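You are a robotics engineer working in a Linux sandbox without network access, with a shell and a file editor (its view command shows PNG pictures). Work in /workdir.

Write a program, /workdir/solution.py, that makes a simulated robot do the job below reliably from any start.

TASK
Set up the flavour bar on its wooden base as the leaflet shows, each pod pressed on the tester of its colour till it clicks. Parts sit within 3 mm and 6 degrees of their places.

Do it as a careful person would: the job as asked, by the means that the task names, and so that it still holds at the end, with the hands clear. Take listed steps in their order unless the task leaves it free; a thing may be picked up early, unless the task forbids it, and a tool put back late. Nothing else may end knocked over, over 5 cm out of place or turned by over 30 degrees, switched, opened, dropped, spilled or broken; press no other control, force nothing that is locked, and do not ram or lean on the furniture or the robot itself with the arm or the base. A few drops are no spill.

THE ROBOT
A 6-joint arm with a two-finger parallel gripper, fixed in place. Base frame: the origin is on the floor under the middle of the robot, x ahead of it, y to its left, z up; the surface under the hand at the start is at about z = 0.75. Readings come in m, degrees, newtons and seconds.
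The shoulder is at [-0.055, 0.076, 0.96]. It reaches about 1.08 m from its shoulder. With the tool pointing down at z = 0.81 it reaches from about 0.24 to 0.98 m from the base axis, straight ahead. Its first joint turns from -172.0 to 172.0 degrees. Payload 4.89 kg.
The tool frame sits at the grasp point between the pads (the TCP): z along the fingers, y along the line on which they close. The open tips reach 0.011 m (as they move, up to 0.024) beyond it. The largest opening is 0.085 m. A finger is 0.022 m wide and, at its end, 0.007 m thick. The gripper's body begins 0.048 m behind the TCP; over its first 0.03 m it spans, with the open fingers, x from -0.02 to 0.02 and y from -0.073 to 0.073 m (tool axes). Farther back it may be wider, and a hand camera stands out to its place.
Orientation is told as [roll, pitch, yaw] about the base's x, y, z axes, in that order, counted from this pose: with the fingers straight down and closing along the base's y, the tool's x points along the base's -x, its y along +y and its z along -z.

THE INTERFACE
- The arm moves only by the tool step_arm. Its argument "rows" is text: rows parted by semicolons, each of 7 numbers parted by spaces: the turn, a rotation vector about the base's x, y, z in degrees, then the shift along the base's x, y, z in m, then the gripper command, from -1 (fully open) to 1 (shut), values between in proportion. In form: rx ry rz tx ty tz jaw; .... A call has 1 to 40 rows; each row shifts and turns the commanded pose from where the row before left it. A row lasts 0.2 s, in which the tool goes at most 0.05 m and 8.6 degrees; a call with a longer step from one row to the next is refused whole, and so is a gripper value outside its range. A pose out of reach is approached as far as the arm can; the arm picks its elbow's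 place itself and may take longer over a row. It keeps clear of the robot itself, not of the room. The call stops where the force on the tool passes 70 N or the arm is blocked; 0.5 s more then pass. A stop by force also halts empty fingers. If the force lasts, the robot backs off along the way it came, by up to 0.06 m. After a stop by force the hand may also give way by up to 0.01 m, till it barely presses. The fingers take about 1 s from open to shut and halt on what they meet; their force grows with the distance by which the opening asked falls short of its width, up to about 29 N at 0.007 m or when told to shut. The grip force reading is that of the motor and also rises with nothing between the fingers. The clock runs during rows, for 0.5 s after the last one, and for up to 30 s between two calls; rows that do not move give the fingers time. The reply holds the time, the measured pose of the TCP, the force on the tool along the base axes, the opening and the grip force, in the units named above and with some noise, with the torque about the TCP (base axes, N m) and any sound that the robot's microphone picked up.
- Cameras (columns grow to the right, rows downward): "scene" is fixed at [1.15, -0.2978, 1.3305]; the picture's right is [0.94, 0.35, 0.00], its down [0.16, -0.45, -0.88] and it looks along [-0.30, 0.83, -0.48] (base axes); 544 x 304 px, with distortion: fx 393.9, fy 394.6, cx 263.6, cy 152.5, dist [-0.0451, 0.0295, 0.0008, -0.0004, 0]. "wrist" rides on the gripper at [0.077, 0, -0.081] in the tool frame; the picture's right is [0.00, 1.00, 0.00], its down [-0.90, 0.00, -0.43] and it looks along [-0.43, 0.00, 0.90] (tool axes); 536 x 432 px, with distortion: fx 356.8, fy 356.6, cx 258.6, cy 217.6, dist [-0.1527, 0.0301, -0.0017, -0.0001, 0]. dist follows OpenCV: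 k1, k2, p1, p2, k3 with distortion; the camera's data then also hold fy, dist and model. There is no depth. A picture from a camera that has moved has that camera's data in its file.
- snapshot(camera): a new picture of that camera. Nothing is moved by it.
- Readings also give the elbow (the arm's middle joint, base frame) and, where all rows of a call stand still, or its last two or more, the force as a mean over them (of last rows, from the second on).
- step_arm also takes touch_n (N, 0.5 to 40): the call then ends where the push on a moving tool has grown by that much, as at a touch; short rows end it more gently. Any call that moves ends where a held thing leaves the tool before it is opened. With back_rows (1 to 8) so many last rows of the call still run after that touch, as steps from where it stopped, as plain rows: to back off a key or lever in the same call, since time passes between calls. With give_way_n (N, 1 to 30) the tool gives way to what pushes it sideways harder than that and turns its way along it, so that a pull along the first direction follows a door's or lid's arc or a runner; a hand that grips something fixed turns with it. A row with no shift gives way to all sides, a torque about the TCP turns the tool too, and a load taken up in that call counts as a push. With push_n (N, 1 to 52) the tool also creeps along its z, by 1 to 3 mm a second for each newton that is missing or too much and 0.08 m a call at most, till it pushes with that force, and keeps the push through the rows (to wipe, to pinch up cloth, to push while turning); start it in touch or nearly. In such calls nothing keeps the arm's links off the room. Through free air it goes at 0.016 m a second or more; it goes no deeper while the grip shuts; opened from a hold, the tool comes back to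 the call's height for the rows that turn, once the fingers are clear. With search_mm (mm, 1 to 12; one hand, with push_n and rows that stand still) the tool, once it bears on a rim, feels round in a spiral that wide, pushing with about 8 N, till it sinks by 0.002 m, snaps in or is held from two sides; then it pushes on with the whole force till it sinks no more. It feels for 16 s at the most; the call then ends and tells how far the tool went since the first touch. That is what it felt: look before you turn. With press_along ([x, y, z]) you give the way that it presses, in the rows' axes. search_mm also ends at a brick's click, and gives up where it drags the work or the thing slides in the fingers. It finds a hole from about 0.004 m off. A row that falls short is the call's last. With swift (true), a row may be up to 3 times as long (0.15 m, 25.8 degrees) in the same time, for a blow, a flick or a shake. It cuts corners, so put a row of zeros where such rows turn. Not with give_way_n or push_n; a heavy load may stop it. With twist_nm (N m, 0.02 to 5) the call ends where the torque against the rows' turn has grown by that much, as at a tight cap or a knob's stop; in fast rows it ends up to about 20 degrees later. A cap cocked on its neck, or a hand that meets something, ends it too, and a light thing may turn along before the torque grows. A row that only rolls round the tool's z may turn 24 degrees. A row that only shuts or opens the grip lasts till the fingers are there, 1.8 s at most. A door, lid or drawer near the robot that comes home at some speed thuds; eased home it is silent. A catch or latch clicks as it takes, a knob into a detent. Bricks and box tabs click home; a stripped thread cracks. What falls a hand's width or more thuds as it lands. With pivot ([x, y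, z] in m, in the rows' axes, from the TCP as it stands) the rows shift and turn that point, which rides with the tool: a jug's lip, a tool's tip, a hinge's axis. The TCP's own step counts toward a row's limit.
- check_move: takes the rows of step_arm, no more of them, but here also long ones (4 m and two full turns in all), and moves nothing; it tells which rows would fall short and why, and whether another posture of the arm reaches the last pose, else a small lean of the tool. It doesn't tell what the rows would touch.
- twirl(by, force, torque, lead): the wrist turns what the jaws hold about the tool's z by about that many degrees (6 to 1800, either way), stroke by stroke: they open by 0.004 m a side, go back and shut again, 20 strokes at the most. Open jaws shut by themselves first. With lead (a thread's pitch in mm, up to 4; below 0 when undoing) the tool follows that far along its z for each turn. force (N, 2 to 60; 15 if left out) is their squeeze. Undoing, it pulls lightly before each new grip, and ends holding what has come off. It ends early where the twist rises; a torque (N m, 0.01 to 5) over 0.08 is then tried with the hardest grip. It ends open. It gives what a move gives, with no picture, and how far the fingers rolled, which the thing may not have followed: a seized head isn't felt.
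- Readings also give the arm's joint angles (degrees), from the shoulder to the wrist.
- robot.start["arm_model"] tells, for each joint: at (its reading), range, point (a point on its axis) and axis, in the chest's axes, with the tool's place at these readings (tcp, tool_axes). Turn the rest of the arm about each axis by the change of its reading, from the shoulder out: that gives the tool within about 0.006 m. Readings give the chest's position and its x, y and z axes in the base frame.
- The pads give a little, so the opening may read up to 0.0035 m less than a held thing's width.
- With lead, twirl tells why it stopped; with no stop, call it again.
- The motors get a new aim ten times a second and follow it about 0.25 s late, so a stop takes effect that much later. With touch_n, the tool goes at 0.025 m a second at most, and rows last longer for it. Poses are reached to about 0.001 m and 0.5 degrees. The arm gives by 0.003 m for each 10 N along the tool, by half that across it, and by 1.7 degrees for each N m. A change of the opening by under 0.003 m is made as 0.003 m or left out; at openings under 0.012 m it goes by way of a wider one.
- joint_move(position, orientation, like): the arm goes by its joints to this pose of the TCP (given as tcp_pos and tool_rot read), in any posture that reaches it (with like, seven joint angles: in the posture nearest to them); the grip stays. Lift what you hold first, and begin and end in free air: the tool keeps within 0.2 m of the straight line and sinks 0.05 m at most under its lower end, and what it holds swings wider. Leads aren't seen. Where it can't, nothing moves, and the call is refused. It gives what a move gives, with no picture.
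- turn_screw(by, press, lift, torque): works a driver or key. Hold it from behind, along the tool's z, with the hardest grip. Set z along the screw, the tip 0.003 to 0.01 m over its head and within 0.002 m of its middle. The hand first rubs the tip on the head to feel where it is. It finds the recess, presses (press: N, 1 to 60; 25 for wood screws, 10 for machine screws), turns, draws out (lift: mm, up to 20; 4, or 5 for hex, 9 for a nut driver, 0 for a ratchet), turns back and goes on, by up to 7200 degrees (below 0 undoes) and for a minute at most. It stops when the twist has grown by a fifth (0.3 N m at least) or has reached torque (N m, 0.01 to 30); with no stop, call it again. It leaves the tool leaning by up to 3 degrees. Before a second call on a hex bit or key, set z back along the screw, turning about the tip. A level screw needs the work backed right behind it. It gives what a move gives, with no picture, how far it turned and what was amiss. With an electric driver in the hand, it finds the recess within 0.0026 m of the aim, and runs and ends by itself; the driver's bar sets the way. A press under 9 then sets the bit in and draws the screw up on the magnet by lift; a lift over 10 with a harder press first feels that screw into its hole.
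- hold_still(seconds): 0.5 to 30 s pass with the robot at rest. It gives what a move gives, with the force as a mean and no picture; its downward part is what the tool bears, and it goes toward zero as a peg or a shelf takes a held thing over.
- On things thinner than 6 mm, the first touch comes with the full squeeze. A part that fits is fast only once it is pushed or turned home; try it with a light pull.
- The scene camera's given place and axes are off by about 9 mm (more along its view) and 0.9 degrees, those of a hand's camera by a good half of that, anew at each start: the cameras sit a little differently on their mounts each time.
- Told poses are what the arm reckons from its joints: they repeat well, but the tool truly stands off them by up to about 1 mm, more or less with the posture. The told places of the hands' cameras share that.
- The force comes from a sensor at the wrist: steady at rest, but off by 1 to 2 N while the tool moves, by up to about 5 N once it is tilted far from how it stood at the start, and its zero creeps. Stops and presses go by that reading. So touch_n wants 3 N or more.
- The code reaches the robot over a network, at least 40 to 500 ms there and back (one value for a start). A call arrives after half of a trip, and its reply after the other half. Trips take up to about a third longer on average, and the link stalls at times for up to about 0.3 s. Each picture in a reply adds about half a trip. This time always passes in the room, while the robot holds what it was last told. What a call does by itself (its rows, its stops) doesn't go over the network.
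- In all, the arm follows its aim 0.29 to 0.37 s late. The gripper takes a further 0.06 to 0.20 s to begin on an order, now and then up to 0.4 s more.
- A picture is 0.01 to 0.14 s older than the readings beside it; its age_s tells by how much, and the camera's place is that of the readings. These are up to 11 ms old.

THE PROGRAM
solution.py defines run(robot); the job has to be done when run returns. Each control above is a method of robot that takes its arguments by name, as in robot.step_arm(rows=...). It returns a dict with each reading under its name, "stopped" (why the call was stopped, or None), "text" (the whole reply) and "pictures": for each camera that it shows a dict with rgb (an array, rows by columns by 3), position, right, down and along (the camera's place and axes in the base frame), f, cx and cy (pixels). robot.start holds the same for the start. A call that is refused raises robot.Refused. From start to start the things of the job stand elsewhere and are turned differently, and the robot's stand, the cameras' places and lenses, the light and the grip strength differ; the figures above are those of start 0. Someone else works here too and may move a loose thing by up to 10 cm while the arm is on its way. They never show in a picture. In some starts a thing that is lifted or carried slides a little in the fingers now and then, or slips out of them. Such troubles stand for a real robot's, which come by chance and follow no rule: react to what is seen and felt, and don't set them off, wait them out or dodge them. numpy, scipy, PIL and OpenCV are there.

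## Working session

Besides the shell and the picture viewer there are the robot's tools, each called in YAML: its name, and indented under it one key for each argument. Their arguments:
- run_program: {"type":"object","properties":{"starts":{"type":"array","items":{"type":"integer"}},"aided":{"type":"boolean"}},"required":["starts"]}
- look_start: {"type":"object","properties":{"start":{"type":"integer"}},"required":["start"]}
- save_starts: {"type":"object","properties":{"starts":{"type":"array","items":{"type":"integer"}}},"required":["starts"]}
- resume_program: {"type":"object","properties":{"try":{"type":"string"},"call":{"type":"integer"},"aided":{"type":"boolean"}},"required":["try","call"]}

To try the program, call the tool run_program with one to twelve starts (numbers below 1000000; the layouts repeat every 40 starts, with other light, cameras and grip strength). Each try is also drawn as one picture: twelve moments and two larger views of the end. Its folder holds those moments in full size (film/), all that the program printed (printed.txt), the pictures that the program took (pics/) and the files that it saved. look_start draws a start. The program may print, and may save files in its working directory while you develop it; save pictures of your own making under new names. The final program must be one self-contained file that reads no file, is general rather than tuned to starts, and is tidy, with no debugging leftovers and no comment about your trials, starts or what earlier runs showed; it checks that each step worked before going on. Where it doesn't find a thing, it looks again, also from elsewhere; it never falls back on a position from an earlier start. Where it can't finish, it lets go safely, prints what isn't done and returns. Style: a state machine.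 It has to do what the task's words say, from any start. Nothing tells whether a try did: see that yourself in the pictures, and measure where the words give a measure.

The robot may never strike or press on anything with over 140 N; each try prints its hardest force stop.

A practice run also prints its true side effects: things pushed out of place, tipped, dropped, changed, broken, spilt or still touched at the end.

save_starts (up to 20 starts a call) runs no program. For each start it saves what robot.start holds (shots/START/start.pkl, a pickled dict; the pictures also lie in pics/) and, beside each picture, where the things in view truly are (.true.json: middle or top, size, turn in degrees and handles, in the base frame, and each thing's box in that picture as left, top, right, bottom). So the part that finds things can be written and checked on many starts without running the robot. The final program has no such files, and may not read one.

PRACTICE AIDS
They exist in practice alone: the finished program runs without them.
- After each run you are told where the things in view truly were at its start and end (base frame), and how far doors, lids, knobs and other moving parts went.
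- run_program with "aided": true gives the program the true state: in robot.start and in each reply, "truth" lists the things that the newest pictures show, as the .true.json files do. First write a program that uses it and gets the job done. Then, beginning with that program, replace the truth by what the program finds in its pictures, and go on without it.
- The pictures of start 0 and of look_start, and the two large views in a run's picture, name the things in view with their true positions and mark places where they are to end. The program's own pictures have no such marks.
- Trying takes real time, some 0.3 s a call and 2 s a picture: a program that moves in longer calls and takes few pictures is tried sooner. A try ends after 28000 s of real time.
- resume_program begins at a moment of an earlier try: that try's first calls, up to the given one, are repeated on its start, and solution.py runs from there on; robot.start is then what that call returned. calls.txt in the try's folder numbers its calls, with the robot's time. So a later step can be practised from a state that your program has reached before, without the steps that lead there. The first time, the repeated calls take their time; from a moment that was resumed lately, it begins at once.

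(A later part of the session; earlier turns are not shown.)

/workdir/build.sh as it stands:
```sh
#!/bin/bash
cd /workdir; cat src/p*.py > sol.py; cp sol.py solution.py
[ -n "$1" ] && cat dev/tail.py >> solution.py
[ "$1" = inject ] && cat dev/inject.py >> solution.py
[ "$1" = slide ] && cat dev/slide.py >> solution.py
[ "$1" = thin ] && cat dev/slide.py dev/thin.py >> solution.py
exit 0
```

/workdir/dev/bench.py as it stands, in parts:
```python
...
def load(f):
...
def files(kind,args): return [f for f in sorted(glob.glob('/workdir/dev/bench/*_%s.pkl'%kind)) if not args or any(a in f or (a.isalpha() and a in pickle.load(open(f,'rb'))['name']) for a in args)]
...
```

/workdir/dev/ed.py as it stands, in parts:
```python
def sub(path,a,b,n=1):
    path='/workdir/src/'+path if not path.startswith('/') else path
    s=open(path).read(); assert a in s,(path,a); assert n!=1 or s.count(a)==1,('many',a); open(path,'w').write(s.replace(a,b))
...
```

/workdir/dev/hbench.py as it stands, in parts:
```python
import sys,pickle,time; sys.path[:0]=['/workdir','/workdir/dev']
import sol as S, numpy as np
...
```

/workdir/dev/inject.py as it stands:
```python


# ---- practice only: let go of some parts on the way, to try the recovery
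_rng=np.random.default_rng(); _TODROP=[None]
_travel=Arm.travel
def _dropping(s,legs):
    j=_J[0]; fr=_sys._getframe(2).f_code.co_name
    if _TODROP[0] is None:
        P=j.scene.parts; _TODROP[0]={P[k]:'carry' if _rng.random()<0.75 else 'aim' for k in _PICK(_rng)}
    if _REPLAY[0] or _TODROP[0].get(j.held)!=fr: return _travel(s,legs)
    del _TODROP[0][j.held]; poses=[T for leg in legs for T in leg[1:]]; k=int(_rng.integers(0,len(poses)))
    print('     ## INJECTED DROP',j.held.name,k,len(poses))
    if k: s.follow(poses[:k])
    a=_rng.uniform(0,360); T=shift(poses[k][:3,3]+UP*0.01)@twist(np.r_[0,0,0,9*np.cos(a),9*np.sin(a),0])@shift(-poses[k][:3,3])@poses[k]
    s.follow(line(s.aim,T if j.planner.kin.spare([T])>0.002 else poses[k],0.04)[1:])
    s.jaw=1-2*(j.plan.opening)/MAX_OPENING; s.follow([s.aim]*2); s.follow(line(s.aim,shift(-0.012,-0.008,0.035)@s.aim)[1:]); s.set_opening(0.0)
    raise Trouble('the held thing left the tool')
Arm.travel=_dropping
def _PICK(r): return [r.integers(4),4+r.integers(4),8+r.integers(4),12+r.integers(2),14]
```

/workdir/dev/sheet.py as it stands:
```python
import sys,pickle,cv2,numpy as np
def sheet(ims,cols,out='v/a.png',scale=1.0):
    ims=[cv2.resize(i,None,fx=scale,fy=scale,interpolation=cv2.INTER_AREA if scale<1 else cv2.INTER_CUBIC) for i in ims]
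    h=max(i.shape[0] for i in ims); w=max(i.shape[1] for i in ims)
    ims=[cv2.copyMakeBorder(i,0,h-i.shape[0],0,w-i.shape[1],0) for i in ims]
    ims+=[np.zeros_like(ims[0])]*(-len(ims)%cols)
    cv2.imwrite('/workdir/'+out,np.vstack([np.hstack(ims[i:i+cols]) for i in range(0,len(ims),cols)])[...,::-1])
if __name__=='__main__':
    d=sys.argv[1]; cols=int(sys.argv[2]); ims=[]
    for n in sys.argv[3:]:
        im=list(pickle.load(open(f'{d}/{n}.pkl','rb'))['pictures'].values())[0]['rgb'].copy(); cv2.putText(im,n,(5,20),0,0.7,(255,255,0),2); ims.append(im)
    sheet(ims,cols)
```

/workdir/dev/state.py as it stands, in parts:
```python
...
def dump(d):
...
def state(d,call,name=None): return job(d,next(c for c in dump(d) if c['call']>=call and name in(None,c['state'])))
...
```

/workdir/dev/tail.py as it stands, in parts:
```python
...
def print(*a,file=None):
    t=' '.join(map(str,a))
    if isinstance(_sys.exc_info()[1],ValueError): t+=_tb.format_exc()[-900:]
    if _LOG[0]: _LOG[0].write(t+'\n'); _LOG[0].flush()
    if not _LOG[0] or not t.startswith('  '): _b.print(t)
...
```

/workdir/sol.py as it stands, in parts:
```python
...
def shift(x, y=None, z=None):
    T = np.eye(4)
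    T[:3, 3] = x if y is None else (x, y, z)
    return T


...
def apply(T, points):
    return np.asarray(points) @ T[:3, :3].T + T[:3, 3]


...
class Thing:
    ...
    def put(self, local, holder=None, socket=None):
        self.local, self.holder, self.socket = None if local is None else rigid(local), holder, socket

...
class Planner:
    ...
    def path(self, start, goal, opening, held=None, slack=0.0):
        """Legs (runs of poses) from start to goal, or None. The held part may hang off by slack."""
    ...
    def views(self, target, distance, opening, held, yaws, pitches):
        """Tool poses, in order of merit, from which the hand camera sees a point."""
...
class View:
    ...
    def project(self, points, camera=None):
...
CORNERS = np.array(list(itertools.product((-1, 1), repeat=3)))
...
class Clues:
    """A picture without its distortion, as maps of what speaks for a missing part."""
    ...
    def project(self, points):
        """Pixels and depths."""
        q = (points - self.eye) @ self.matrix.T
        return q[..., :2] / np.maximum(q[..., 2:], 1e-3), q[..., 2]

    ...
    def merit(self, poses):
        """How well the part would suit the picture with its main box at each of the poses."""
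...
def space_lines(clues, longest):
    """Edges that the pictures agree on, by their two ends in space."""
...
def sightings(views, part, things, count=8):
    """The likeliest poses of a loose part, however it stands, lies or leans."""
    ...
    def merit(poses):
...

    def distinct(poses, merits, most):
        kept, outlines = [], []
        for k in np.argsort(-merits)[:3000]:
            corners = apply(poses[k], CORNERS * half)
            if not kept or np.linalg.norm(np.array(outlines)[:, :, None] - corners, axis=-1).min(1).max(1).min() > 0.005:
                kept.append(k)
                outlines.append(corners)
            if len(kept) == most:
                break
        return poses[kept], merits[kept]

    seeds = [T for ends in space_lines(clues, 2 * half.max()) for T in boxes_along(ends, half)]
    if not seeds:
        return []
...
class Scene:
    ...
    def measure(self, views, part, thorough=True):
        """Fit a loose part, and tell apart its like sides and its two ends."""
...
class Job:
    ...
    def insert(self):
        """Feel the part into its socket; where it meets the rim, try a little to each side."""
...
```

View /workdir/v/a.png

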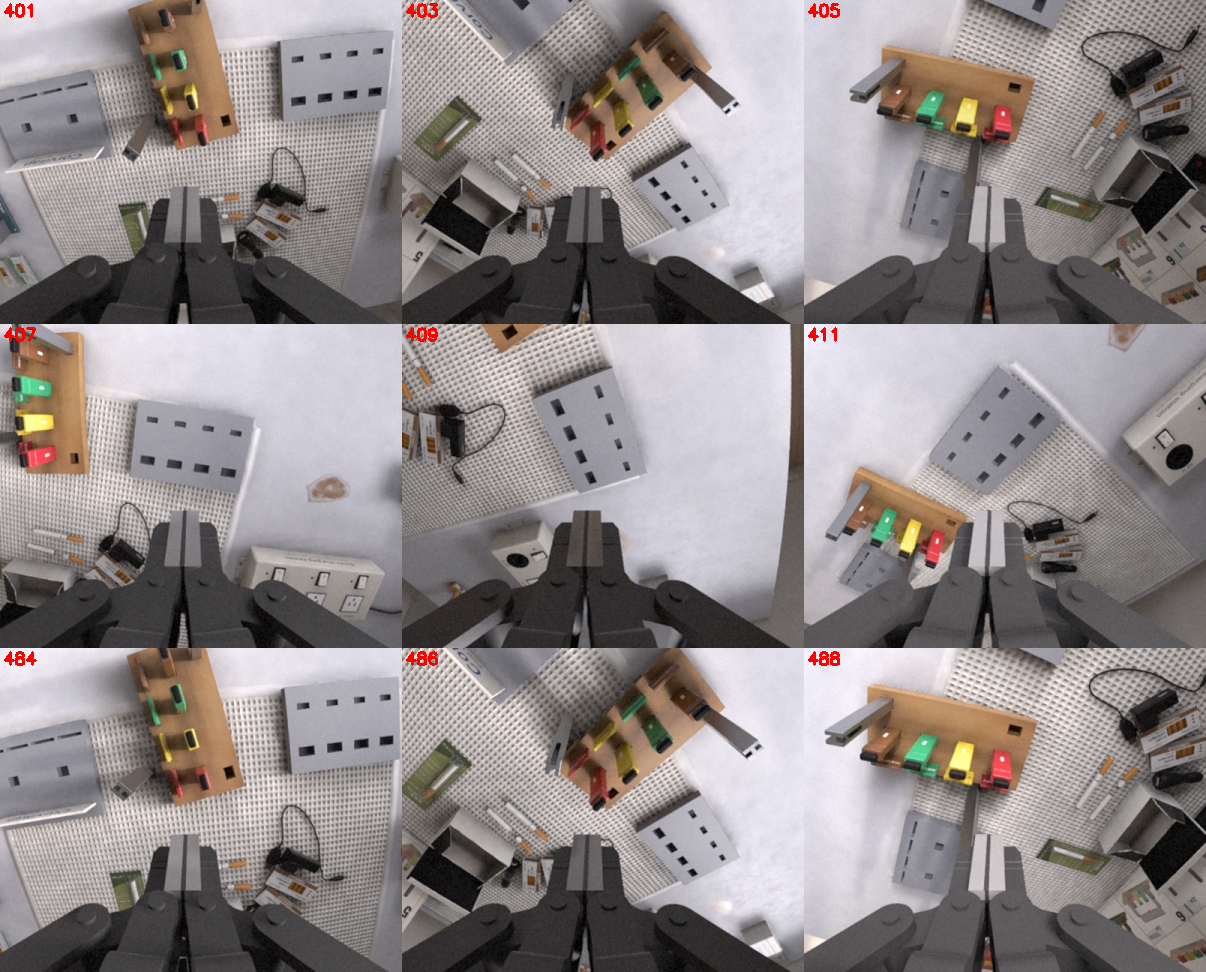

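```bash
cd /workdir; cat src/p4_scene.py; cat dev/state.py
```

```text
# ------------------------------------------------------------------ knowing where things are

SEEN = 0.45  # the share of a thing's edges that has to agree with the picture
SURE = 0.6  # the same, for a part to count as set
CLEAR = 0.7  # the same, for there to be no need to look any further
REACH = 1.06

# How far a pose may be off, along and about its three axes.
GUESSED = (0.007, 0.007, 0.004, 1.0, 1.0, 2.5)
TRACKED = (0.002, 0.002, 0.001, 0.2, 0.2, 1.0)
SOCKETED = (0.0007, 0.0005, 0.0005, 1.0, 1.0, 1.0)
RELEASED = (0.001, 0.001, 0.004, 1.5, 1.5, 1.5)
LEANING = (0.001, 0.001, 0.0007, 4.0, 4.0, 1.5)
LYING = (0.002, 0.002, 0.0015, 3.0, 3.0, 4.0)
RESTING = (0.004, 0.004, 0.0012, 1.2, 1.2, 6.0)
PROPPED = (0.006, 0.006, 0.006, 5.0, 5.0, 2.0)
STILL = (0.001, 0.001, 0.0007, 1.0, 1.0, 2.0)
GRIPPED = (0.0008, 0.0006, 0.0004, 0.3, 0.5, 0.3)
SLID = (0.0008, 0.0006, 0.002, 0.3, 3.0, 0.3)
SQUARED = (0.0015, 0.0006, 0.0004, 0.3, 0.3, 0.3)
SLIPPING = (0.008, 0.0006, 0.008, 0.3, 14.0, 0.3)


class Scene:
    """The things of the job, and what the pictures tell about their poses."""

    def __init__(self):
        self.lens = Lens()
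        self.lifted = UP  # the way down, in the tool's axes, as the held part was lifted
        self.hand, self.base = Thing("hand"), Thing("base")
        self.racks = [Thing("tester rack"), Thing("plate rack")]
        self.parts = [Thing(kind, flavour) for kind in ("plate", "tester", "pod") for flavour in FLAVOURS]
        self.parts += [Thing("post"), Thing("post"), Thing("header")]
        self.things = [self.hand, self.base] + self.racks + self.parts
        for rack in self.racks:
            for socket in rack.sockets:
                if socket.kind != "pod":
                    stand_in = Thing(socket.kind)
                    stand_in.put(stand_in.seat(socket), rack, socket)
                    self.things.append(stand_in)

    def riders(self, holder):
        return [t for t in self.things if t.holder is holder]

    def refine(self, views, thing, spread, frame=None, least=SEEN):
        """Fit a thing's pose anew. False, with nothing changed, if the pictures don't show it there."""
        result = fit(views, thing, self.things, spread, frame)
        if result.score >= least:
            thing.pose = result.pose
        return result.score >= least

    def discover(self, view, holder, centre, radius):
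        """Look for the base or a rack, in any place and turn, round a point."""
        before, options = holder.local, []
        holder.put(self.rest(holder))
        for likeliness, T in candidates(view, holder, self.things, holder.pose, centre, radius):
            holder.put(T)
            result = fit([view], holder, self.things, GUESSED)
            holder.put(result.pose)
            shown = colour_match(view, holder, self.things)
            if result.score >= SEEN and result.count >= 25:
                options.append((result.score + shown + 0.5 * likeliness, shown, result.pose))
        _, shown, best = max(options, key=lambda option: option[0], default=(0.0, 0.0, None))
        holder.put(best if shown > 0.3 else before)
        return shown > 0.3

    def free_sockets(self, kind, holders):
        return [(holder, socket) for holder in holders if holder.known for socket in holder.sockets
                if socket.kind == kind and socket not in [t.socket for t in self.riders(holder)]]

    def seek(self, views, part, shunned=()):
        """Look for a part in the free sockets of its kind and anywhere else, but not at the shunned poses."""
        def allowed(T):
            return np.hypot(*T[:2, 3]) < REACH and all(apart(T, S)[0] > 0.006 for S in shunned)

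        options, guesses = [], [(0.5, part.pose)] if part.known else []
        part.put(None)
        holders = [t for t in self.things if t.known and t.root is not self.hand]
        for holder, socket in self.free_sockets(part.kind, holders):
            part.put(part.seat(socket), holder, socket)
            if allowed(part.pose) and max(colour_match(view, part, self.things) for view in views) > 0.35:
                result = self.fit_socketed(views, part, RELEASED)
                part.pose = result.pose
                if result.score >= SURE:
                    options.append((self.evidence(views, part, result) + 0.8 * result.score, part.local, holder, socket))
        part.put(None)
        for merit, T in guesses + sightings(views, part, self.things):
            if merit > 0.42 and allowed(T):
                part.put(T)
                result, evidence = self.measure(views, part, thorough=False)
                if result.score >= SEEN and evidence > 0.6:
                    options.append((evidence + merit, part.pose, None, None))
        part.put(*max(options, key=lambda option: option[0], default=(0.0, None))[1:])
        return part.known

    def evidence(self, views, part, result):
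        """How much speaks for a fitted part: its edges, its colours and its marks, and that there is room for it."""
        marks = sum(right_way_up(view, part, self.things) for view in views)
        colours = np.mean([0.5 * colour_match(view, part, self.things) - (part.flavour is not None) * spill(view, part)
                           for view in views])
        others = stack([s for t in self.things if t.known and not t.rides_on(part) for s in t.solids()])
        overlap = -min(part.lowest() - TABLE_Z, box_gaps(*stack(part.solids()), *others).min()) * (part.socket is None)
        return result.score + colours + np.clip(marks, -0.2, 0.2) - 0.3 * ramp(overlap, 0.002, 0.008)

    def rest(self, holder):
        """The pose of the base or a rack on the mat, unturned at the origin."""
        return shift(0, 0, TABLE_Z + MAT + holder.boxes[0].size[2])

    def confirm(self, view, holder, least=SEEN):
        """Fit the base or a rack anew where it was. The racks stand level on the mat."""
        if holder in self.racks:
            T = holder.pose
            holder.pose = shift(*T[:2, 3], 0) @ turn("z", heading(T[:, 0])) @ self.rest(holder)
        return self.refine([view], holder, TRACKED, least=least)

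    def track(self, view, holder):
        """Find the base or a rack again, where it was or near there; one socket off, it would still fit fairly."""
        if self.confirm(view, holder, CLEAR):
            return True
        before = holder.pose
        if self.discover(view, holder, before[:2, 3], 0.13) and np.less(apart(before, holder.pose), (0.003, 1.5)).all():
            holder.pose = before
        return self.confirm(view, holder)

    def take_stock(self, view, rack):
        """Tell by colour which part stands in which of the rack's sockets."""
        stand_ins = [t for t in self.riders(rack) if t not in self.parts]
        matches = []
        for socket in rack.sockets:
            others = [t for t in self.things if t.socket is not socket]
            for k, part in enumerate(self.parts):
                if part.kind == socket.kind and not part.known:
                    probe = Thing(part.kind, part.flavour)
                    probe.put(probe.seat(socket), rack, socket)
                    matches.append((colour_match(view, probe, others + [probe]), k, socket))
        for stand_in in stand_ins:
            self.things.remove(stand_in)
        for match, k, socket in sorted(matches, reverse=True):
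            part = self.parts[k]
            if match > 0.25 and not part.known and socket not in [t.socket for t in self.riders(rack)]:
                part.put(part.seat(socket), rack, socket)

    def fit_socketed(self, views, part, spread):
        """Fit a part in its socket: upright if it can be, else leaning as far as the play allows."""
        before = part.local
        part.local = part.seat(part.socket) @ turn("z", 180 * (before[0, 0] < 0))
        foot = part.pose @ shift(0, 0, 0.006 - part.size[2] / 2)
        upright = fit(views, part, self.things, spread, foot)
        if upright.score >= CLEAR:
            return upright
        options = [fit(views, part, self.things, LEANING, foot)]
        if tilt_of(before[:3, 2]) > 2:
            seat, part.local = part.local, before
            options.append(fit(views, part, self.things, SOCKETED, foot))
            part.local = seat
        leaning = max(options, key=lambda result: result.score)
        return leaning if leaning.score > max(SURE, upright.score + 0.15) else upright

    def refine_socketed(self, views, part, released=False):
        """Fit a part that stands in a socket, where it may stand proud if just released."""
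        result = self.fit_socketed(views, part, RELEASED if released else SOCKETED)
        if result.score >= (SURE if released else SEEN):
            part.pose = result.pose
        return result.score >= (SURE if released else SEEN)

    def guesses(self, part, T):
        """A pose of a loose part, and those near it in which it lies propped or flat, with spread and likeliness."""
        def level(normal, axis):
            normal = normal * np.sign(normal[2])
            upright = unit(UP - axis * axis[2])
            angle = np.degrees(np.arctan2(np.linalg.norm(np.cross(normal, upright)), normal @ upright))
            return turn(unit(np.cross(normal, upright)), angle) @ shift(-T[:3, 3]) @ T

        found, floor = [(T, LYING, 0.0)], TABLE_Z + MAT / 2
        for holder in [self.base] + self.racks:
            if holder.known and np.less(abs(apply(inv(holder.pose), T[:3, 3])), holder.size / 2 + UP).all():
                floor = holder.pose[2, 3]
        for k in np.nonzero(abs(T[2, :3]) > 0.5)[0]:
            R = level(T[:3, k], 0 * UP)
            if abs(floor - part.lowest(R) - T[2, 3]) < 0.015:
                found.append((shift(*T[:2, 3], floor - part.lowest(R)) @ R, RESTING, 0.1))
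            if k != 2 and part.kind in ("tester", "post"):
                found.append((shift(T[:3, 3]) @ level(T[:3, k], T[:3, 2]), PROPPED, 0.06))
        return found

    def best_fit(self, views, part, changes):
        """Fit a loose part from each of some changes of its pose. The best fit and its merit."""
        middle, results = shift(part.boxes[0].centre), []
        for T in [part.pose @ middle @ change @ inv(middle) for change in changes]:
            for part.pose, spread, likeliness in self.guesses(part, T):
                result = fit(views, part, self.things, spread, None if spread is PROPPED else shift(part.pose[:3, 3]))
                part.pose = result.pose
                likeliness += 0.05 * result.pose[2, 2] * (part.kind != "pod")
                results.append((result, self.evidence(views, part, result) + likeliness))
        result, merit = max(results, key=lambda r: r[1])
        part.pose = result.pose
        return result, merit

    def measure(self, views, part, thorough=True):
        """Fit a loose part, and tell apart its like sides and its two ends."""
        quarter = {"plate": "y", "pod": "x", "post": "z"}.get(part.kind)
        alike = [turn(quarter or "z", side) @ turn("y", end) for side in (0, 90)[:1 + bool(quarter)] for end in (0, 180)]
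        turns = [turn("z", a) for a in (0, -20, 20, -45, 45)] + [turn(k, a) for k in "xy" for a in (-12, 12)]
        slides = [shift(np.eye(3)[part.size.argmax()] * s * part.size.max()) for s in (-0.08, 0.08)]
        best = self.best_fit(views, part, alike)
        for _ in range(3 * thorough):
            self.best_fit(views, part, turns + slides)
            last, best = best, max(best, self.best_fit(views, part, alike), key=lambda r: r[1])
            part.pose = best[0].pose
            if best[1] < last[1] + 0.02:
                break
        return best

    def still_there(self, view, part, earlier):
        """Whether a new picture shows a loose part where the earlier ones did; its pose is fitted to them all."""
        frame = shift(part.pose[:3, 3])
        result = fit([view], part, self.things, STILL, frame)
        return (result.score >= SEEN - 0.08 or result.count < 12) and self.refine(earlier + [view], part, STILL, frame)

    def refine_squared(self, view, part):
        """Fit a flat part that was taken anew as it stood on its edge, along which it may have shifted."""
        before, options = part.pose, []
        for along in (0, -0.003, 0.003, -0.006, 0.006):
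            part.pose = before @ shift(along, 0, 0)
            result = fit([view], part, self.things, SQUARED)
            options.append((result.score - 0.3 * end_doubt(view, part, result.pose) - 25 * abs(along), result))
        best = max(options, key=lambda option: option[0])[1]
        part.pose = best.pose if best.score >= 0.3 else before

    def refine_held(self, view, part, suspect=False):
        """Fit the part in the fingers, where it may have slid down and swung. False if there is no telling."""
        def judged(spread, frame, doubt):
            result = fit([view], part, self.things, spread, frame)
            doubt = max(doubt, 0.25 * (apart(before, result.pose)[1] > 10))
            return result.score - doubt - 0.3 * part.thin * end_doubt(view, part, result.pose), result

        before = part.pose
        options = [judged(GRIPPED, view.tool, 0.0)]
        ways = [np.degrees(np.arctan2(down[0], down[2])) for down in (self.lifted, -view.tool[2])]
        slides = (0.002,) if part.kind == "header" else (0.002, 0.008, 0.014, 0.02)  # the header slides along the view
        for way, slide in itertools.product(ways[:1 + (np.ptp(ways) > 10)], slides):
            frame = view.tool @ PADS @ turn("y", way)
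            part.pose = shift(frame[:3, 2] * slide) @ before
            options.append(judged(SLID, frame, (0.04 if suspect else 0.1) + 3 * slide))
        part.pose = before
        options.append(judged(SLIPPING, view.tool, 0.35 if part.thin else 0.2))
        best = max(options, key=lambda option: option[0])[1]
        if best.score >= SEEN:
            part.pose = best.pose
        return best.score >= 0.27 or options[0][1].count < 12


"""state(run,call): a Job of the present sol.py with the world as that run's own program knew it just before that call"""
from replay import *
import importlib.util,io,contextlib,os,numpy as np
def dump(d):
    f=d+'/states.pkl'
    if os.path.exists(f): return pickle.load(open(f,'rb'))
    src=open(d+'/solution.py').read(); inj='practice only: let go' in src
    S=type(sys)('own'); exec(src,S.__dict__); S._REPLAY[0]=True; R=Replay(d); out=[]
    if inj:
        import re
        drops=[(int(m[1])) for m in re.finditer(r'\[(\d+)\] CARRY [a-z ]+\n\s+## INJECTED',open(d+'/trace.txt').read())]
        def tr(s,legs):
            if R.i+1 in drops and sys._getframe(2).f_code.co_name=='carry':
                i=R.i+1
                while not (R.log[i][2].get('gripper_width',1)<0.001 and R.log[i][1]['rows'].count(';')==0): i+=1
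                R.i=i+1; S._R[0].log+=R.log[len(S._R[0].log):i+2]; s.reply=R.log[i+1][2]; s.aim=s.pose; s.jaw=1
            else: S._travel(s,legs)
        S.Arm.travel=tr
    def snap(j,name):
        T=j.scene.things
        out.append(dict(call=R.i+1,state=name,part=T.index(j.part) if j.part else None,aim=j.arm.aim.copy(),reply=j.arm.reply if R.i else None,mount=j.scene.lens.mount.copy(),white=j.scene.lens.white,
            things=[(t.kind,t.flavour,t.local,None if t.holder is None else T.index(t.holder),None if t.socket is None else t.holder.sockets.index(t.socket)) for t in T]))
    for n in S._STATES:
        if hasattr(S.Job,n): S._wrap(S.Job,n,lambda j,n=n:snap(j,n))
    with contextlib.redirect_stdout(io.StringIO()) as o:
        try: S.run(R)
        except Stop: pass
    if 'DIVERGED' in o.getvalue(): print(d,o.getvalue()[-200:])
    pickle.dump(out,open(f,'wb')); return out
_logs={}
def logof(d):
    if d not in _logs: _logs.clear(); _logs[d]=pickle.load(open(d+'/rec.pkl','rb'))
    return _logs[d]
def job(d,c):
    import sol as S
    class R: start=logof(d)[0][2]
    j=S.Job(R); T=j.scene.things; del T[19:]
    for t,(k,f,local,h,sk) in zip(T,c['things']): t.put(local,None if h is None else T[h],None if sk is None else T[h].sockets[sk])
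    j.scene.lens.mount,j.scene.lens.white=c['mount'],c['white']; j.arm.aim=c['aim']; j.arm.reply=c['reply']; j.part=None if c['part'] is None else T[c['part']]
    return j
def state(d,call,name=None): return job(d,next(c for c in dump(d) if c['call']>=call and name in(None,c['state'])))
def views(j,d,call,n):
    import sol as S
    from scipy.spatial.transform import Rotation as Rot
    log=logof(d); out=[]
    for i in [i for i in range(call,len(log)) if log[i][0]=='snapshot'][:n]:
        r=next(log[k][2] for k in range(i,0,-1) if log[k][0]!='snapshot'); T=S.shift(np.array(r['tcp_pos'])); T[:3,:3]=Rot.from_euler('xyz',r['tool_rot'],degrees=True).as_matrix()
        p=log[i][2]['pictures']['wrist']; v=S.View(p,j.scene.lens,T@S.DOWN_TOOL,max(0,r['gripper_width'])); v.raw=p['rgb']; v.call=i; t=log[i][2].get('truth'); v.truth=t['things'] if isinstance(t,dict) else t; out.append(v)
    return out
if __name__=='__main__':
    for d in sys.argv[1:]: print(d,len(dump(d)),dump(d)[-1]['call'])
```

```bash
cd /workdir; export OMP_NUM_THREADS=1; cat > /tmp/a.py <<'E'
import sys; sys.path[:0]=['/workdir','/workdir/dev']
from state import *
import sol as S
np.set_printoptions(suppress=True,precision=1,linewidth=200)
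d='runs/027_start66'
for call in (400,419,438,451,470,483):
    j=state(d,call,'search'); V=views(j,d,call,3); p=j.part
    print(call,[v.call for v in V])
    T=S.shift(0.7026,0.427,0.8297)
    ss=S.sightings(V,p,j.scene.things)
    for m,P in ss[:8]: print('   %.2f'%m,P[:3,3]*1e3,P[2,:3]*10)
    j2=state(d,495); T=j2.part.pose
    cl=[S.Clues(v,p,j.scene.things) for v in V]
    print('  true merit',[round(float(c.merit((T@S.shift(p.boxes[0].centre))[None])[0]),2) for c in cl])
    p.put(T); r,e=j.scene.measure(V,p,False); print('  true measure %.2f %.2f'%(r.score,e))
E
python /tmp/a.py
```

```text
400 [401, 403, 405]
   0.49 [838.8 659.1 773.8] [ 9.8 -1.5 -1.4]
   0.49 [836.8 657.1 777. ] [ 9.8 -1.2 -1.9]
   0.48 [838.3 658.4 774.3] [1.9 9.7 1.5]
   0.48 [839.3 660.6 772.5] [ 9.6 -2.3 -1.2]
   0.48 [855.2 645.9 773.3] [-9.8  0.9  1.5]
   0.48 [839.4 658.9 773.5] [ 9.8  1.4 -1.2]
   0.48 [839.4 659.5 772.6] [2.7 9.5 1.3]
   0.48 [832.  631.3 804.8] [ 8.  -2.3  5.5]
  true merit [0.43, 0.37, 0.29]
  true measure 0.69 1.47
419 [420, 422, 424]
   0.48 [851.4 646.6 774. ] [ 9.7 -1.9 -1.3]
   0.48 [852.4 646.9 773.6] [2.7 9.5 1.4]
   0.48 [850.2 645.4 776.2] [ 9.5 -2.8 -1.5]
   0.48 [853.  648.1 772.3] [ 9.9  0.7 -1.1]
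   0.48 [994.3 634.  806.9] [ 5.2  5.7 -6.4]
   0.47 [855.5 648.8 770.5] [9.1 4.1 0.8]
   0.47 [992.7 632.5 809.3] [4.9 5.8 6.4]
   0.47 [855.9 649.3 770. ] [ 9.5  3.  -0.7]
  true merit [0.48, 0.31, 0.33]
  true measure 0.71 1.48
438 [439, 441, 443]
   0.47 [834.4 635.2 799. ] [ 8.7 -1.6  4.7]
   0.47 [834.  634.3 799.6] [ 1.7  8.5 -5. ]
   0.47 [834.9 638.9 796. ] [ 8.6  2.3 -4.5]
   0.46 [833.5 639.7 796.6] [ 8.9 -1.2  4.4]
   0.46 [834. 637. 800.] [-2.5  8.3 -5. ]
   0.46 [821.1 650.4 796.2] [ 8.6  2.3 -4.6]
   0.46 [856.1 652.7 768.8] [ 1.2  9.8 -1.4]
   0.46 [842.6 661.1 769.4] [1.5 9.8 1.1]
  true merit [0.43, 0.41, 0.34]
  true measure 0.74 1.52
451 [452, 454, 456]
   0.48 [859.2 653.4 765.6] [ 2.9 -9.5  0.8]
   0.47 [859.7 653.9 765.2] [9.9 1.5 0.7]
   0.47 [857.  650.4 768. ] [ 2.   9.8 -0.8]
   0.47 [857.7 648.9 769.8] [ 9.7 -2.2  1.4]
   0.47 [856.2 650.9 769.2] [ 1.4  9.8 -1.2]
   0.47 [855.4 651.  768.8] [1.  9.8 1.5]
   0.47 [844.  663.7 768.4] [ 8.8  4.8 -0.5]
   0.47 [857.2 645.  771.8] [ 1.7  9.7 -1.6]
  true merit [0.44, 0.37, 0.35]
  true measure 0.72 1.47
470 [471, 473, 475]
   0.50 [854.5 649.7 769.9] [ 2.4  9.7 -1. ]
   0.49 [855.  647.7 769.8] [2.2 9.7 0.9]
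   0.48 [853.  647.8 772.7] [ 9.9  1.1 -1.1]
   0.48 [851.  647.3 775.1] [ 9.8 -1.2 -1.4]
   0.47 [855.  650.4 767.3] [2.2 9.7 0.7]
   0.46 [852.2 648.5 774.8] [-3.5  9.2  1.4]
   0.45 [851.5 606.2 809.2] [ 7.8  0.9 -6.1]
   0.44 [850.7 603.6 810.5] [7.5 1.9 6.3]
  true merit [0.38, 0.29, 0.34]
  true measure 0.68 1.44
483 [484, 486, 488]
   0.45 [856.8 649.  771.7] [9.9 0.2 1.3]
   0.45 [854.3 651.9 770.7] [ 2.8  9.5 -1.1]
   0.44 [702.7 426.3 826.2] [ 0.  -0.2 10. ]
   0.44 [856.  653.  771.7] [ 7.6  6.4 -1.1]
   0.44 [861.2 655.5 765.2] [9.4 3.4 0.3]
   0.44 [860.  655.1 768.2] [8.4 5.4 0.6]
   0.43 [702.2 427.6 830.1] [ 0.1 -0.1 10. ]
   0.43 [868.2 647.3 763.8] [10.  -0.8  0.3]
  true merit [0.5, 0.44, 0.34]
  true measure 0.75 1.54
```

```bash
cd /workdir; cat dev/bench.py; ls dev; ls -la dev/*.pkl 2>/dev/null
```

```text
import sys,glob,pickle,time;sys.path[:0]=['/workdir','/workdir/dev']
import sol as S,numpy as np,cv2
from sheet import sheet
class R: start=pickle.load(open('/workdir/shots/0/start.pkl','rb'))
def load(f):
    b=pickle.load(open(f,'rb')); c=b['c']; j=S.Job(R); T=j.scene.things; del T[19:]
    for t,(k,fl,local,h,sk) in zip(T,c['things']): t.put(local,None if h is None else T[h],None if sk is None else T[h].sockets[sk])
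    j.scene.lens.mount,j.scene.lens.white=c['mount'],c['white']; j.part=T[c['part']]
    V=[S.View(p,j.scene.lens,tool,w) for p,tool,w in b['pics']]; j.scene.hand.put(V[-1].tool)
    for h in j.scene.racks+[j.scene.base]:
        if f.endswith('s.pkl'): j.scene.confirm(max(V,key=lambda v:v.within(v.project(h.pose[:3,3]),60)),h)
    t=b['truth']
    if t and sum(v.within(v.project(np.array(t['centre'])),15) for v in V)<2: t=None
    return j,V,t
def err(p,t):
    if t is None: return None
    lo=p.lowest(); hi=2*p.pose[2,3]-lo
    return np.linalg.norm(p.pose[:3,3]-t['centre'])*1e3,abs(S.tilt_of(p.pose[:3,2])-t['tilt']),abs((hi-lo)-np.diff(t['foot_top_z'])[0])*1e3
def files(kind,args): return [f for f in sorted(glob.glob('/workdir/dev/bench/*_%s.pkl'%kind)) if not args or any(a in f or (a.isalpha() and a in pickle.load(open(f,'rb'))['name']) for a in args)]
def overlay(v,p,txt='',size=230):
    im=(255*np.clip(v.rgb/1.25,0,1)**0.8).astype(np.uint8); z=3; im=cv2.resize(im,None,fx=z,fy=z,interpolation=cv2.INTER_CUBIC)
    if not p.known: return cv2.resize(im,(size,size),interpolation=cv2.INTER_AREA)
    P=np.concatenate([v.project(S.apply(T,S.CORNERS*h)) for T,h in p.solids()]); Q=np.rint((P+0.5)*z-0.5).astype(int)
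    for k in range(len(p.boxes)):
        for a,b in S.BOX_EDGES: cv2.line(im,tuple(map(int,Q[8*k+a])),tuple(map(int,Q[8*k+b])),(255,0,255),1,cv2.LINE_AA)
    cv2.circle(im,tuple(int(x*z) for x in v.project(S.apply(p.pose,S.UP*p.size[2]/2))),5,(0,255,255),-1)
    c=Q.mean(0); r=max(np.ptp(Q,axis=0).max()*0.7,90); M=np.array([[1,0,r-c[0]],[0,1,r-c[1]]],float)
    im=cv2.resize(cv2.warpAffine(im,M,(int(2*r),int(2*r))),(size,size),interpolation=cv2.INTER_AREA); cv2.putText(im,txt,(3,14),0,0.45,(0,0,255),1); return im
if __name__=='__main__':
    kind=sys.argv[1]; ims=[]; good=n=0; seen=[]; oks=[]
    for f in files(kind,sys.argv[2:]):
        j,V,t=load(f); p=j.part; tag=f.split('/')[-1][4:-6]; t0=time.time()
        names=all(a.isalpha() for a in sys.argv[2:])
        if t and names and sum(x==t for x in seen)>=2: continue
        seen.append(t)
        if kind=='i':
            e0=err(p,t)
            if e0 is None or e0[0]>25: continue
            q=j.scene.measure(V,p)[0].score; s='%.2f'%q
        else:
            p.put(None); s=''
            if j.scene.seek(V,p): s='sock' if p.socket else '%.2f/%.2f'%(lambda r:(r[0].score,r[1]))(j.scene.measure(V,p))
            if p.known and not p.socket: s+=' m%.2f'%sum(S.right_way_up(v,p,j.scene.things) for v in V)
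        e=err(p,t) if p.known else None; ok=(e is not None and e[0]<2.5+2*(kind=='s') and e[1]<5+3*(kind=='s') and e[2]<3+2*(kind=='s')) or (t is None and not p.known); n+=1; good+=ok
        if ok and p.known and p.kind in('post','header'): oks.append(p.kind[0]+s)
        if not ok or not names:
            print(tag,p.name,s,'none' if not p.known else 'FALSE' if e is None else 'e%.0f t%.0f h%.0f'%e,t and 'z%.0f t%d'%(t['centre'][2]*1e3-750,t['tilt']),'%.0fs'%(time.time()-t0),flush=True); ims+=[overlay(v,p,tag) for v in V]
    print(good,'of',n,*oks)
    if ims: sheet(ims[:36],6)
ba.py
bench
bench.py
cal0.py
cal1.py
cam.py
collect.py
common.py
cop.py
dropplan.py
dropposes.pkl
drops.py
droptest.py
ed.py
findtest.py
flathead.py
fz.py
hbench.py
hcases.pkl
he0.npy
held.py
heldbench.pkl
heldt.py
heldv.py
hv.py
inject.py
inkt.py
insp.py
leantest.py
m1.py
m2.py
mkbench.py
mkheld.py
ov.py
pics.py
planbench.py
plantest.py
pt.py
reach.py
recsum.py
replay.py
roc.py
seektest.py
sheet.py
show.py
slide.py
slides.py
slsum.py
sol_v019.py
sol_v020.py
sol_v025.py
sol_v026.py
sol_v1.py
sol_v2.py
sq.py
state.py
stood.py
sumr.py
t.sh
t1.py
t2.py
t3.py
t4.py
t5.py
t6.py
t7.py
t8.py
t9.py
tail.py
thin.py
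vt.py
wedge.py
-rw-r--r-- 1 agent agent      4829 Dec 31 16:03 dev/dropposes.pkl
-rw-r--r-- 1 agent agent 514607035 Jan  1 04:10 dev/hcases.pkl
-rw-r--r-- 1 agent agent 268296763 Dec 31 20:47 dev/heldbench.pkl
```

```bash
cd /workdir; export OMP_NUM_THREADS=1; cat dev/mkbench.py; ls dev/bench | wc -l; ls dev/bench/*_s.pkl | wc -l; (time python dev/bench.py s post) 2>&1 | tail -30 | cut -c1-400
```

```text
"""collects search and inspect moments (with pictures and truth) of aided runs in dev/bench/*.pkl"""
from state import *
import sol as S
os.makedirs('/workdir/dev/bench',exist_ok=True)
NAME={'post':'grooved post','header':'header board'}
for d in sys.argv[1:]:
    st=dump(d); log=logof(d); tag=d.split('/')[-1].replace('start','')
    for c,nx in zip(st,st[1:]):
        if c['state'] not in('search','inspect'): continue
        j=job(d,c); p=j.part; idx=[i for i in range(c['call'],nx['call']) if log[i][0]=='snapshot']
        n=3 if c['state']=='search' else len(idx)
        for g in range(0,len(idx)-n+1,max(n,1)):
            if n<2: break
            V=views(j,d,idx[g],n); known=[t.pose[:3,3] for t in j.scene.parts if t.known and t is not p and t.kind==p.kind and t.flavour==p.flavour]
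            T=[x for v in V for x in v.truth or [] if x['name']==NAME.get(p.name,p.name) and all(np.linalg.norm(k-x['centre'])>0.02 for k in known)]
            pics=[(log[v.call][2]['pictures']['wrist'],v.tool,v.opening) for v in V]
            pickle.dump(dict(c=dict(c,reply=None),pics=pics,truth=T[-1] if T else None,n=len(T),name=p.name),open('/workdir/dev/bench/%s_%04d_%s.pkl'%(tag,idx[g],c['state'][0]),'wb'))
362
191
Still running in the background as job /tmp/bash_jobs.1000/c3753337b3e6 (pid 13685).
```

```bash
tail -25 /tmp/bash_jobs.1000/c3753337b3e6/stdout | cut -c1-700
```

```text
        j=job(d,c); p=j.part; idx=[i for i in range(c['call'],nx['call']) if log[i][0]=='snapshot']
        n=3 if c['state']=='search' else len(idx)
        for g in range(0,len(idx)-n+1,max(n,1)):
            if n<2: break
            V=views(j,d,idx[g],n); known=[t.pose[:3,3] for t in j.scene.parts if t.known and t is not p and t.kind==p.kind and t.flavour==p.flavour]
            T=[x for v in V for x in v.truth or [] if x['name']==NAME.get(p.name,p.name) and all(np.linalg.norm(k-x['centre'])>0.02 for k in known)]
            pics=[(log[v.call][2]['pictures']['wrist'],v.tool,v.opening) for v in V]
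            pickle.dump(dict(c=dict(c,reply=None),pics=pics,truth=T[-1] if T else None,n=len(T),name=p.name),open('/workdir/dev/bench/%s_%04d_%s.pkl'%(tag,idx[g],c['state'][0]),'wb'))
362
191
15_0000 post 0.81/1.45 m0.19 e19 t0 h0 z85 t1 9s
22_0000 post 0.82/1.55 m0.14 e96 t0 h0 z80 t0 17s
30_0000 post 0.79/1.54 m0.71 e187 t90 h137 z12 t90 19s
3_0922 post 0.73/1.39 m0.48 e5 t1 h0 z60 t66 13s
3_0928 post 0.65/1.24 m0.13 FALSE None 15s
5_0530 post  none z56 t69 4s
5_0536 post 0.58/1.13 m0.18 FALSE None 23s
5_0574 post 0.53/1.05 m-0.02 FALSE None 21s
5_0591 post 0.42/1.05 m0.24 FALSE None 25s
7_0820 post 0.79/1.25 m0.00 e4 t2 h7 z27 t78 18s
24 of 34 p0.83/1.44 m0.01 p0.81/1.37 m0.00 p0.94/1.54 m0.04 p0.83/1.42 m0.00 p0.78/1.38 m0.00 p0.89/1.45 m0.00 p0.77/1.30 m0.00 p0.84/1.35 m-0.00 p0.84/1.55 m0.31 p0.89/1.56 m0.49 p0.78/1.35 m0.47 p0.82/1.40 m0.33 p0.84/1.42 m0.39 p0.84/1.41 m0.34 p0.86/1.32 m0.00 p0.79/1.20 m0.00 p0.79/1.22 m0.00 p0.85/1.32 m0.01 p0.86/1.39 m0.01 p0.84/1.38 m0.00

real	10m21.231s
user	10m4.427s
sys	0m2.593s
```

```bash
cd /workdir; export OMP_NUM_THREADS=1; cp sol.py dev/sol_v027.py; cat dev/ed.py; python - <<'E'
import sys; sys.path.insert(0,'dev')
from ed import *
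sub('p3x_finder.py','''    def distinct(poses, merits, most):
        kept, outlines = [], []
        for k in np.argsort(-merits)[:3000]:
            corners = apply(poses[k], CORNERS * half)
            if not kept or np.linalg.norm(np.array(outlines)[:, :, None] - corners, axis=-1).min(1).max(1).min() > 0.005:
                kept.append(k)
                outlines.append(corners)
            if len(kept) == most:
                break
        return poses[kept], merits[kept]
''','''    def distinct(poses, merits, most):
        """The best poses, no two alike and not too many in one place."""
        kept, outlines = [], np.zeros((0, 8, 3))
        for k in np.argsort(-merits)[:6000]:
            corners = apply(poses[k], CORNERS * half)
            offsets = np.linalg.norm(outlines[:, :, None] - corners, axis=-1).min(1).max(1)
            if (offsets > 0.005).all() and (offsets < 0.01 + 0.5 * half.max()).sum() < 0.35 * most:
                kept.append(k)
                outlines = np.r_[outlines, [corners]]
            if len(kept) == most:
                break
        return poses[kept], merits[kept]
''')
E
./build.sh; cat > dev/sbench.py <<'E'
import sys;sys.path[:0]=['/workdir','/workdir/dev']
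from bench import *
import sol_v027 as O
part=int(sys.argv[1]); seen=[]; out=[]
for f in files('s',[])[part::2]:
    j,V,t=load(f); p=j.part
    if t is None or sum(x==t for x in seen)>=2: continue
    seen.append(t); p.put(None); row=[f.split('/')[-1][:-6],p.kind]
    C=[S.Clues(v,p,j.scene.things) for v in V]; it=None
    for M in (O,S):
        old=M.Clues; it=iter(C); M.Clues=lambda *a:next(it)
        t0=time.time(); ss=M.sightings(V,p,j.scene.things); M.Clues=old
        hit=[(k,round(m,2)) for k,(m,T) in enumerate(ss) if np.linalg.norm(T[:3,3]-t['centre'])<0.008+0.06*p.size.max()]
        row+=[hit[0] if hit else None,round(time.time()-t0,1)]
    out.append(row)
pickle.dump(out,open('/tmp/sb%d.pkl'%part,'wb'))
E
(python dev/sbench.py 0 & python dev/sbench.py 1; wait) 2>&1 | tail; python - <<'E'
import pickle
R=sum((pickle.load(open('/tmp/sb%d.pkl'%k,'rb')) for k in (0,1)),[])
print(len(R),'old',sum(r[2] is not None for r in R),'new',sum(r[4] is not None for r in R),'time',sum(r[3] for r in R),sum(r[5] for r in R))
for r in R:
    if r[2] is None or r[4] is None or r[4][1]<0.46: print(r[0],r[1],r[2] and (r[2][0],float(r[2][1])),r[4] and (r[4][0],float(r[4][1])))
E
```

```text
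def sub(path,a,b,n=1):
    path='/workdir/src/'+path if not path.startswith('/') else path
    s=open(path).read(); assert a in s,(path,a); assert n!=1 or s.count(a)==1,('many',a); open(path,'w').write(s.replace(a,b))
def between(path,a,b,new):
    path='/workdir/src/'+path if not path.startswith('/') else path
    s=open(path).read(); i=s.index(a); j=s.index(b,i+1) if b else len(s); open(path,'w').write(s[:i]+new+s[j:])
148 old 142 new 141 time 237.2 245.9
015_3_0215 plate None None
015_5_0266 tester None None
015_5_0530 post (7, 0.38) None
012_15_0000 post None None
015_13_0404 tester (0, 0.45) (0, 0.45)
015_14_0735 post None None
015_3_0192 plate None None
015_3_0253 plate None None
```

```bash
cd /workdir; export OMP_NUM_THREADS=1; cat > /tmp/a.py <<'E'
import sys; sys.path[:0]=['/workdir','/workdir/dev']
from state import *
import sol as S,cv2
from sheet import sheet
np.set_printoptions(suppress=True,precision=1,linewidth=200)
d='runs/027_start66'; T=state(d,495).part.pose
for call in (400,419,438,451,470,483):
    j=state(d,call,'search'); V=views(j,d,call,3); p=j.part
    ss=S.sightings(V,p,j.scene.things)
    print(call,[(round(float(m),2),int(1e3*np.linalg.norm(P[:3,3]-T[:3,3]))) for m,P in ss])
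j=state(d,400,'search'); V=views(j,d,400,3); p=j.part; ims=[]
for v in V:
    c=S.Clues(v,p,j.scene.things); x,y=c.project(T[:3,3])[0].astype(int)
    for im in (c.rgb/1.25,c.fillings[0][...,None]+np.zeros(3),c.edges.max(0)[...,None]+np.zeros(3)):
        im=np.pad(im,((70,70),(70,70),(0,0)))[y:y+140,x:x+140]; ims.append(cv2.resize((255*np.clip(im,0,1)).astype(np.uint8),None,fx=2.2,fy=2.2))
sheet(ims,3)
E
python /tmp/a.py; grep -n "def likeness" -A32 src/p3a_vision.py
```

```text
400 [(0.49, 274), (0.49, 271), (0.48, 277), (0.48, 243), (0.46, 239), (0.46, 242), (0.46, 274), (0.45, 250)]
419 [(0.48, 271), (0.48, 271), (0.48, 268), (0.48, 358), (0.47, 356), (0.47, 247), (0.46, 355), (0.45, 246)]
438 [(0.47, 248), (0.47, 247), (0.47, 252), (0.46, 279), (0.45, 278), (0.45, 286), (0.43, 241), (0.43, 238)]
451 [(0.48, 282), (0.47, 278), (0.47, 277), (0.45, 232), (0.44, 230), (0.44, 230), (0.41, 449), (0.41, 290)]
470 [(0.5, 276), (0.49, 274), (0.48, 273), (0.45, 233), (0.44, 231), (0.44, 233), (0.42, 227), (0.42, 367)]
483 [(0.45, 277), (0.44, 3), (0.44, 279), (0.44, 285), (0.43, 0), (0.42, 1), (0.37, 295), (0.37, 281)]
21:def likeness(rgb, look):
22-    """How much colours look like a material, from 0 to 1. The table top is (1, 1, 1)."""
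23-    u, v = chroma(rgb)
24-    light = rgb.mean(-1)
25-    if look == "flavour":
26-        return np.max([likeness(rgb, f) for f in FLAVOURS], 0)
27-    if look in HUES:
28-        hue, length = HUES[look]
29-        off = abs((np.degrees(np.arctan2(v, u)) - hue + 180) % 360 - 180)
30-        return ramp(np.hypot(u, v), 0.3 * length, length) * ramp(off, 38, 16)
31-    if look == "black":
32-        return ramp(rgb.max(-1), 0.55, 0.28)
33-    neutral = ramp(np.hypot(u, v), 0.4, 0.2)
34-    if look in ("grey", "metal"):  # metal may mirror the lamps
35-        return neutral * np.maximum(ramp(light, 0.95, 0.72), 0.6 * (look == "metal")) * ramp(light, 0.1, 0.22)
36-    return neutral * ramp(light, 0.35, 0.7)
37-
38-
39-def contrast(a, b):
40-    """How much two colours differ, in all and in tint alone, and how bright they are."""
41-    scale = np.maximum(a, b).max(-1) + 0.1
42-    tint = np.hypot(*np.subtract(chroma(a), chroma(b)))
43-    return np.hypot(np.linalg.norm(a - b, axis=-1) / scale, 0.7 * tint), tint, scale
44-
45-
46-class Lens:
47-    """What stays the same from picture to picture: the camera's mount and its white."""
48-
49-    def __init__(self):
50-        self.mount = np.zeros(6)
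51-        self.white = None
52-
53-
```

View /workdir/v/a.png

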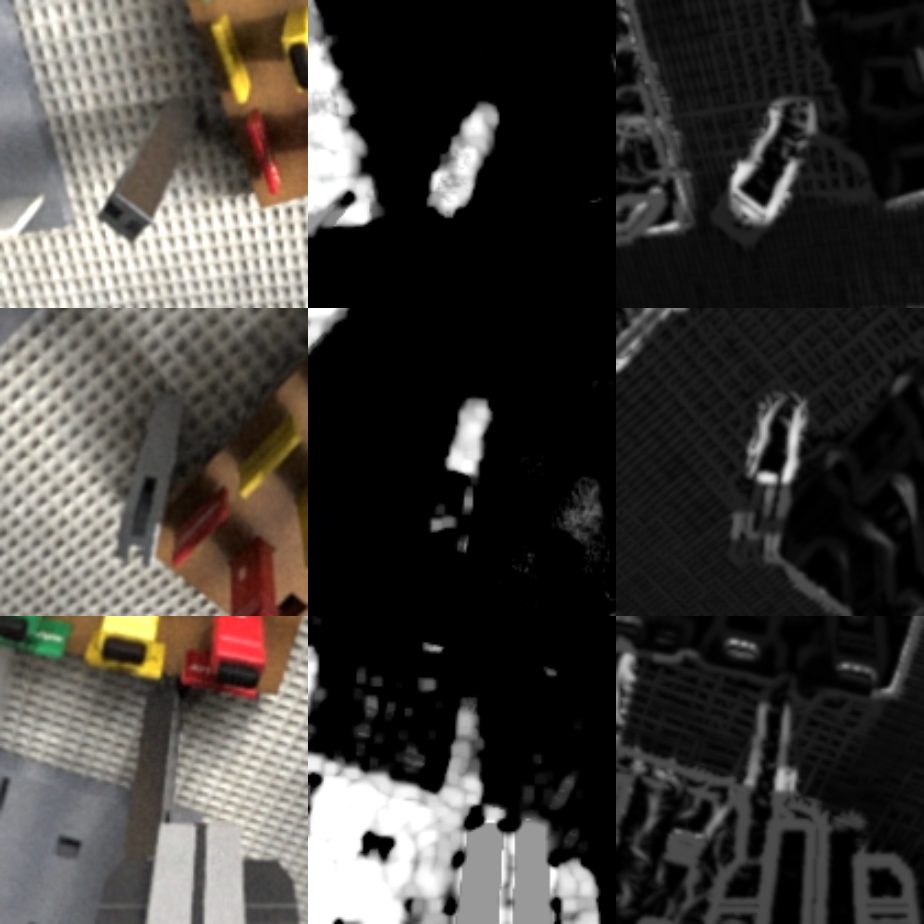

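```bash
cd /workdir; export OMP_NUM_THREADS=1; python - <<'E'
import sys; sys.path.insert(0,'dev')
from ed import *
sub('p3x_finder.py','(offsets < 0.01 + 0.5 * half.max()).sum() < 0.35 * most','(offsets < 0.02 + 1.5 * half.max()).sum() < 0.3 * most')
E
./build.sh; cat > /tmp/a.py <<'E'
import sys; sys.path[:0]=['/workdir','/workdir/dev']
from state import *
import sol as S,cv2
np.set_printoptions(suppress=True,precision=1,linewidth=200)
d='runs/027_start66'; T=state(d,495).part.pose
for call in (400,419,438,451,470,483):
    j=state(d,call,'search'); V=views(j,d,call,3); p=j.part
    ss=S.sightings(V,p,j.scene.things,10)
    print(call,[(round(float(m),2),int(1e3*np.linalg.norm(P[:3,3]-T[:3,3]))) for m,P in ss])
    C=[S.Clues(v,p,j.scene.things) for v in V]; L=S.space_lines(C,0.15)
    print('   lines near',[(k,int(1e3*np.linalg.norm(e[1]-e[0]))) for k,e in enumerate(L) if (np.linalg.norm(e[:,:2]-T[:2,3],axis=1)<0.018).all()])
E
python /tmp/a.py
```

```text
400 [(0.49, 274), (0.48, 277), (0.48, 275), (0.39, 4), (0.38, 3), (0.38, 3), (0.32, 208), (0.31, 415), (0.3, 420), (0.3, 441)]
   lines near [(32, 27), (45, 28), (55, 91), (66, 26), (67, 55), (70, 25), (72, 42), (79, 51), (82, 62), (85, 77), (93, 37), (96, 39)]
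419 [(0.48, 271), (0.48, 271), (0.48, 268), (0.48, 358), (0.47, 356), (0.46, 355), (0.4, 2), (0.39, 524), (0.39, 528), (0.39, 4)]
   lines near [(19, 60), (23, 26), (49, 25), (58, 20), (93, 21), (118, 30)]
438 [(0.47, 248), (0.47, 247), (0.47, 252), (0.41, 0), (0.39, 2), (0.39, 5), (0.31, 273), (0.3, 266), (0.3, 234), (0.3, 273)]
   lines near [(4, 63), (5, 64), (46, 37), (47, 37), (53, 80), (56, 79), (58, 55), (69, 37), (75, 39), (77, 51), (94, 50), (100, 28), (105, 35), (107, 19), (108, 19), (112, 40), (114, 43)]
451 [(0.48, 282), (0.47, 278), (0.47, 277), (0.44, 232), (0.43, 233), (0.41, 449), (0.41, 4), (0.41, 454), (0.41, 452), (0.4, 2)]
   lines near [(51, 59), (62, 33), (64, 104), (77, 104), (99, 29), (100, 28), (104, 66), (106, 66), (108, 64), (110, 67), (112, 20), (116, 27), (118, 61)]
470 [(0.5, 276), (0.49, 274), (0.48, 273), (0.42, 227), (0.42, 367), (0.42, 362), (0.42, 367), (0.41, 504), (0.4, 500), (0.4, 503)]
   lines near [(41, 52), (42, 50), (43, 50), (48, 58), (64, 52), (88, 66), (107, 45)]
483 [(0.44, 279), (0.44, 3), (0.44, 279), (0.44, 285), (0.43, 0), (0.42, 1), (0.36, 207), (0.34, 212), (0.33, 212), (0.32, 208)]
   lines near [(13, 55), (23, 72), (25, 79), (43, 37), (65, 56), (86, 56), (87, 51), (88, 51), (106, 41), (108, 32), (109, 41), (119, 31)]
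```

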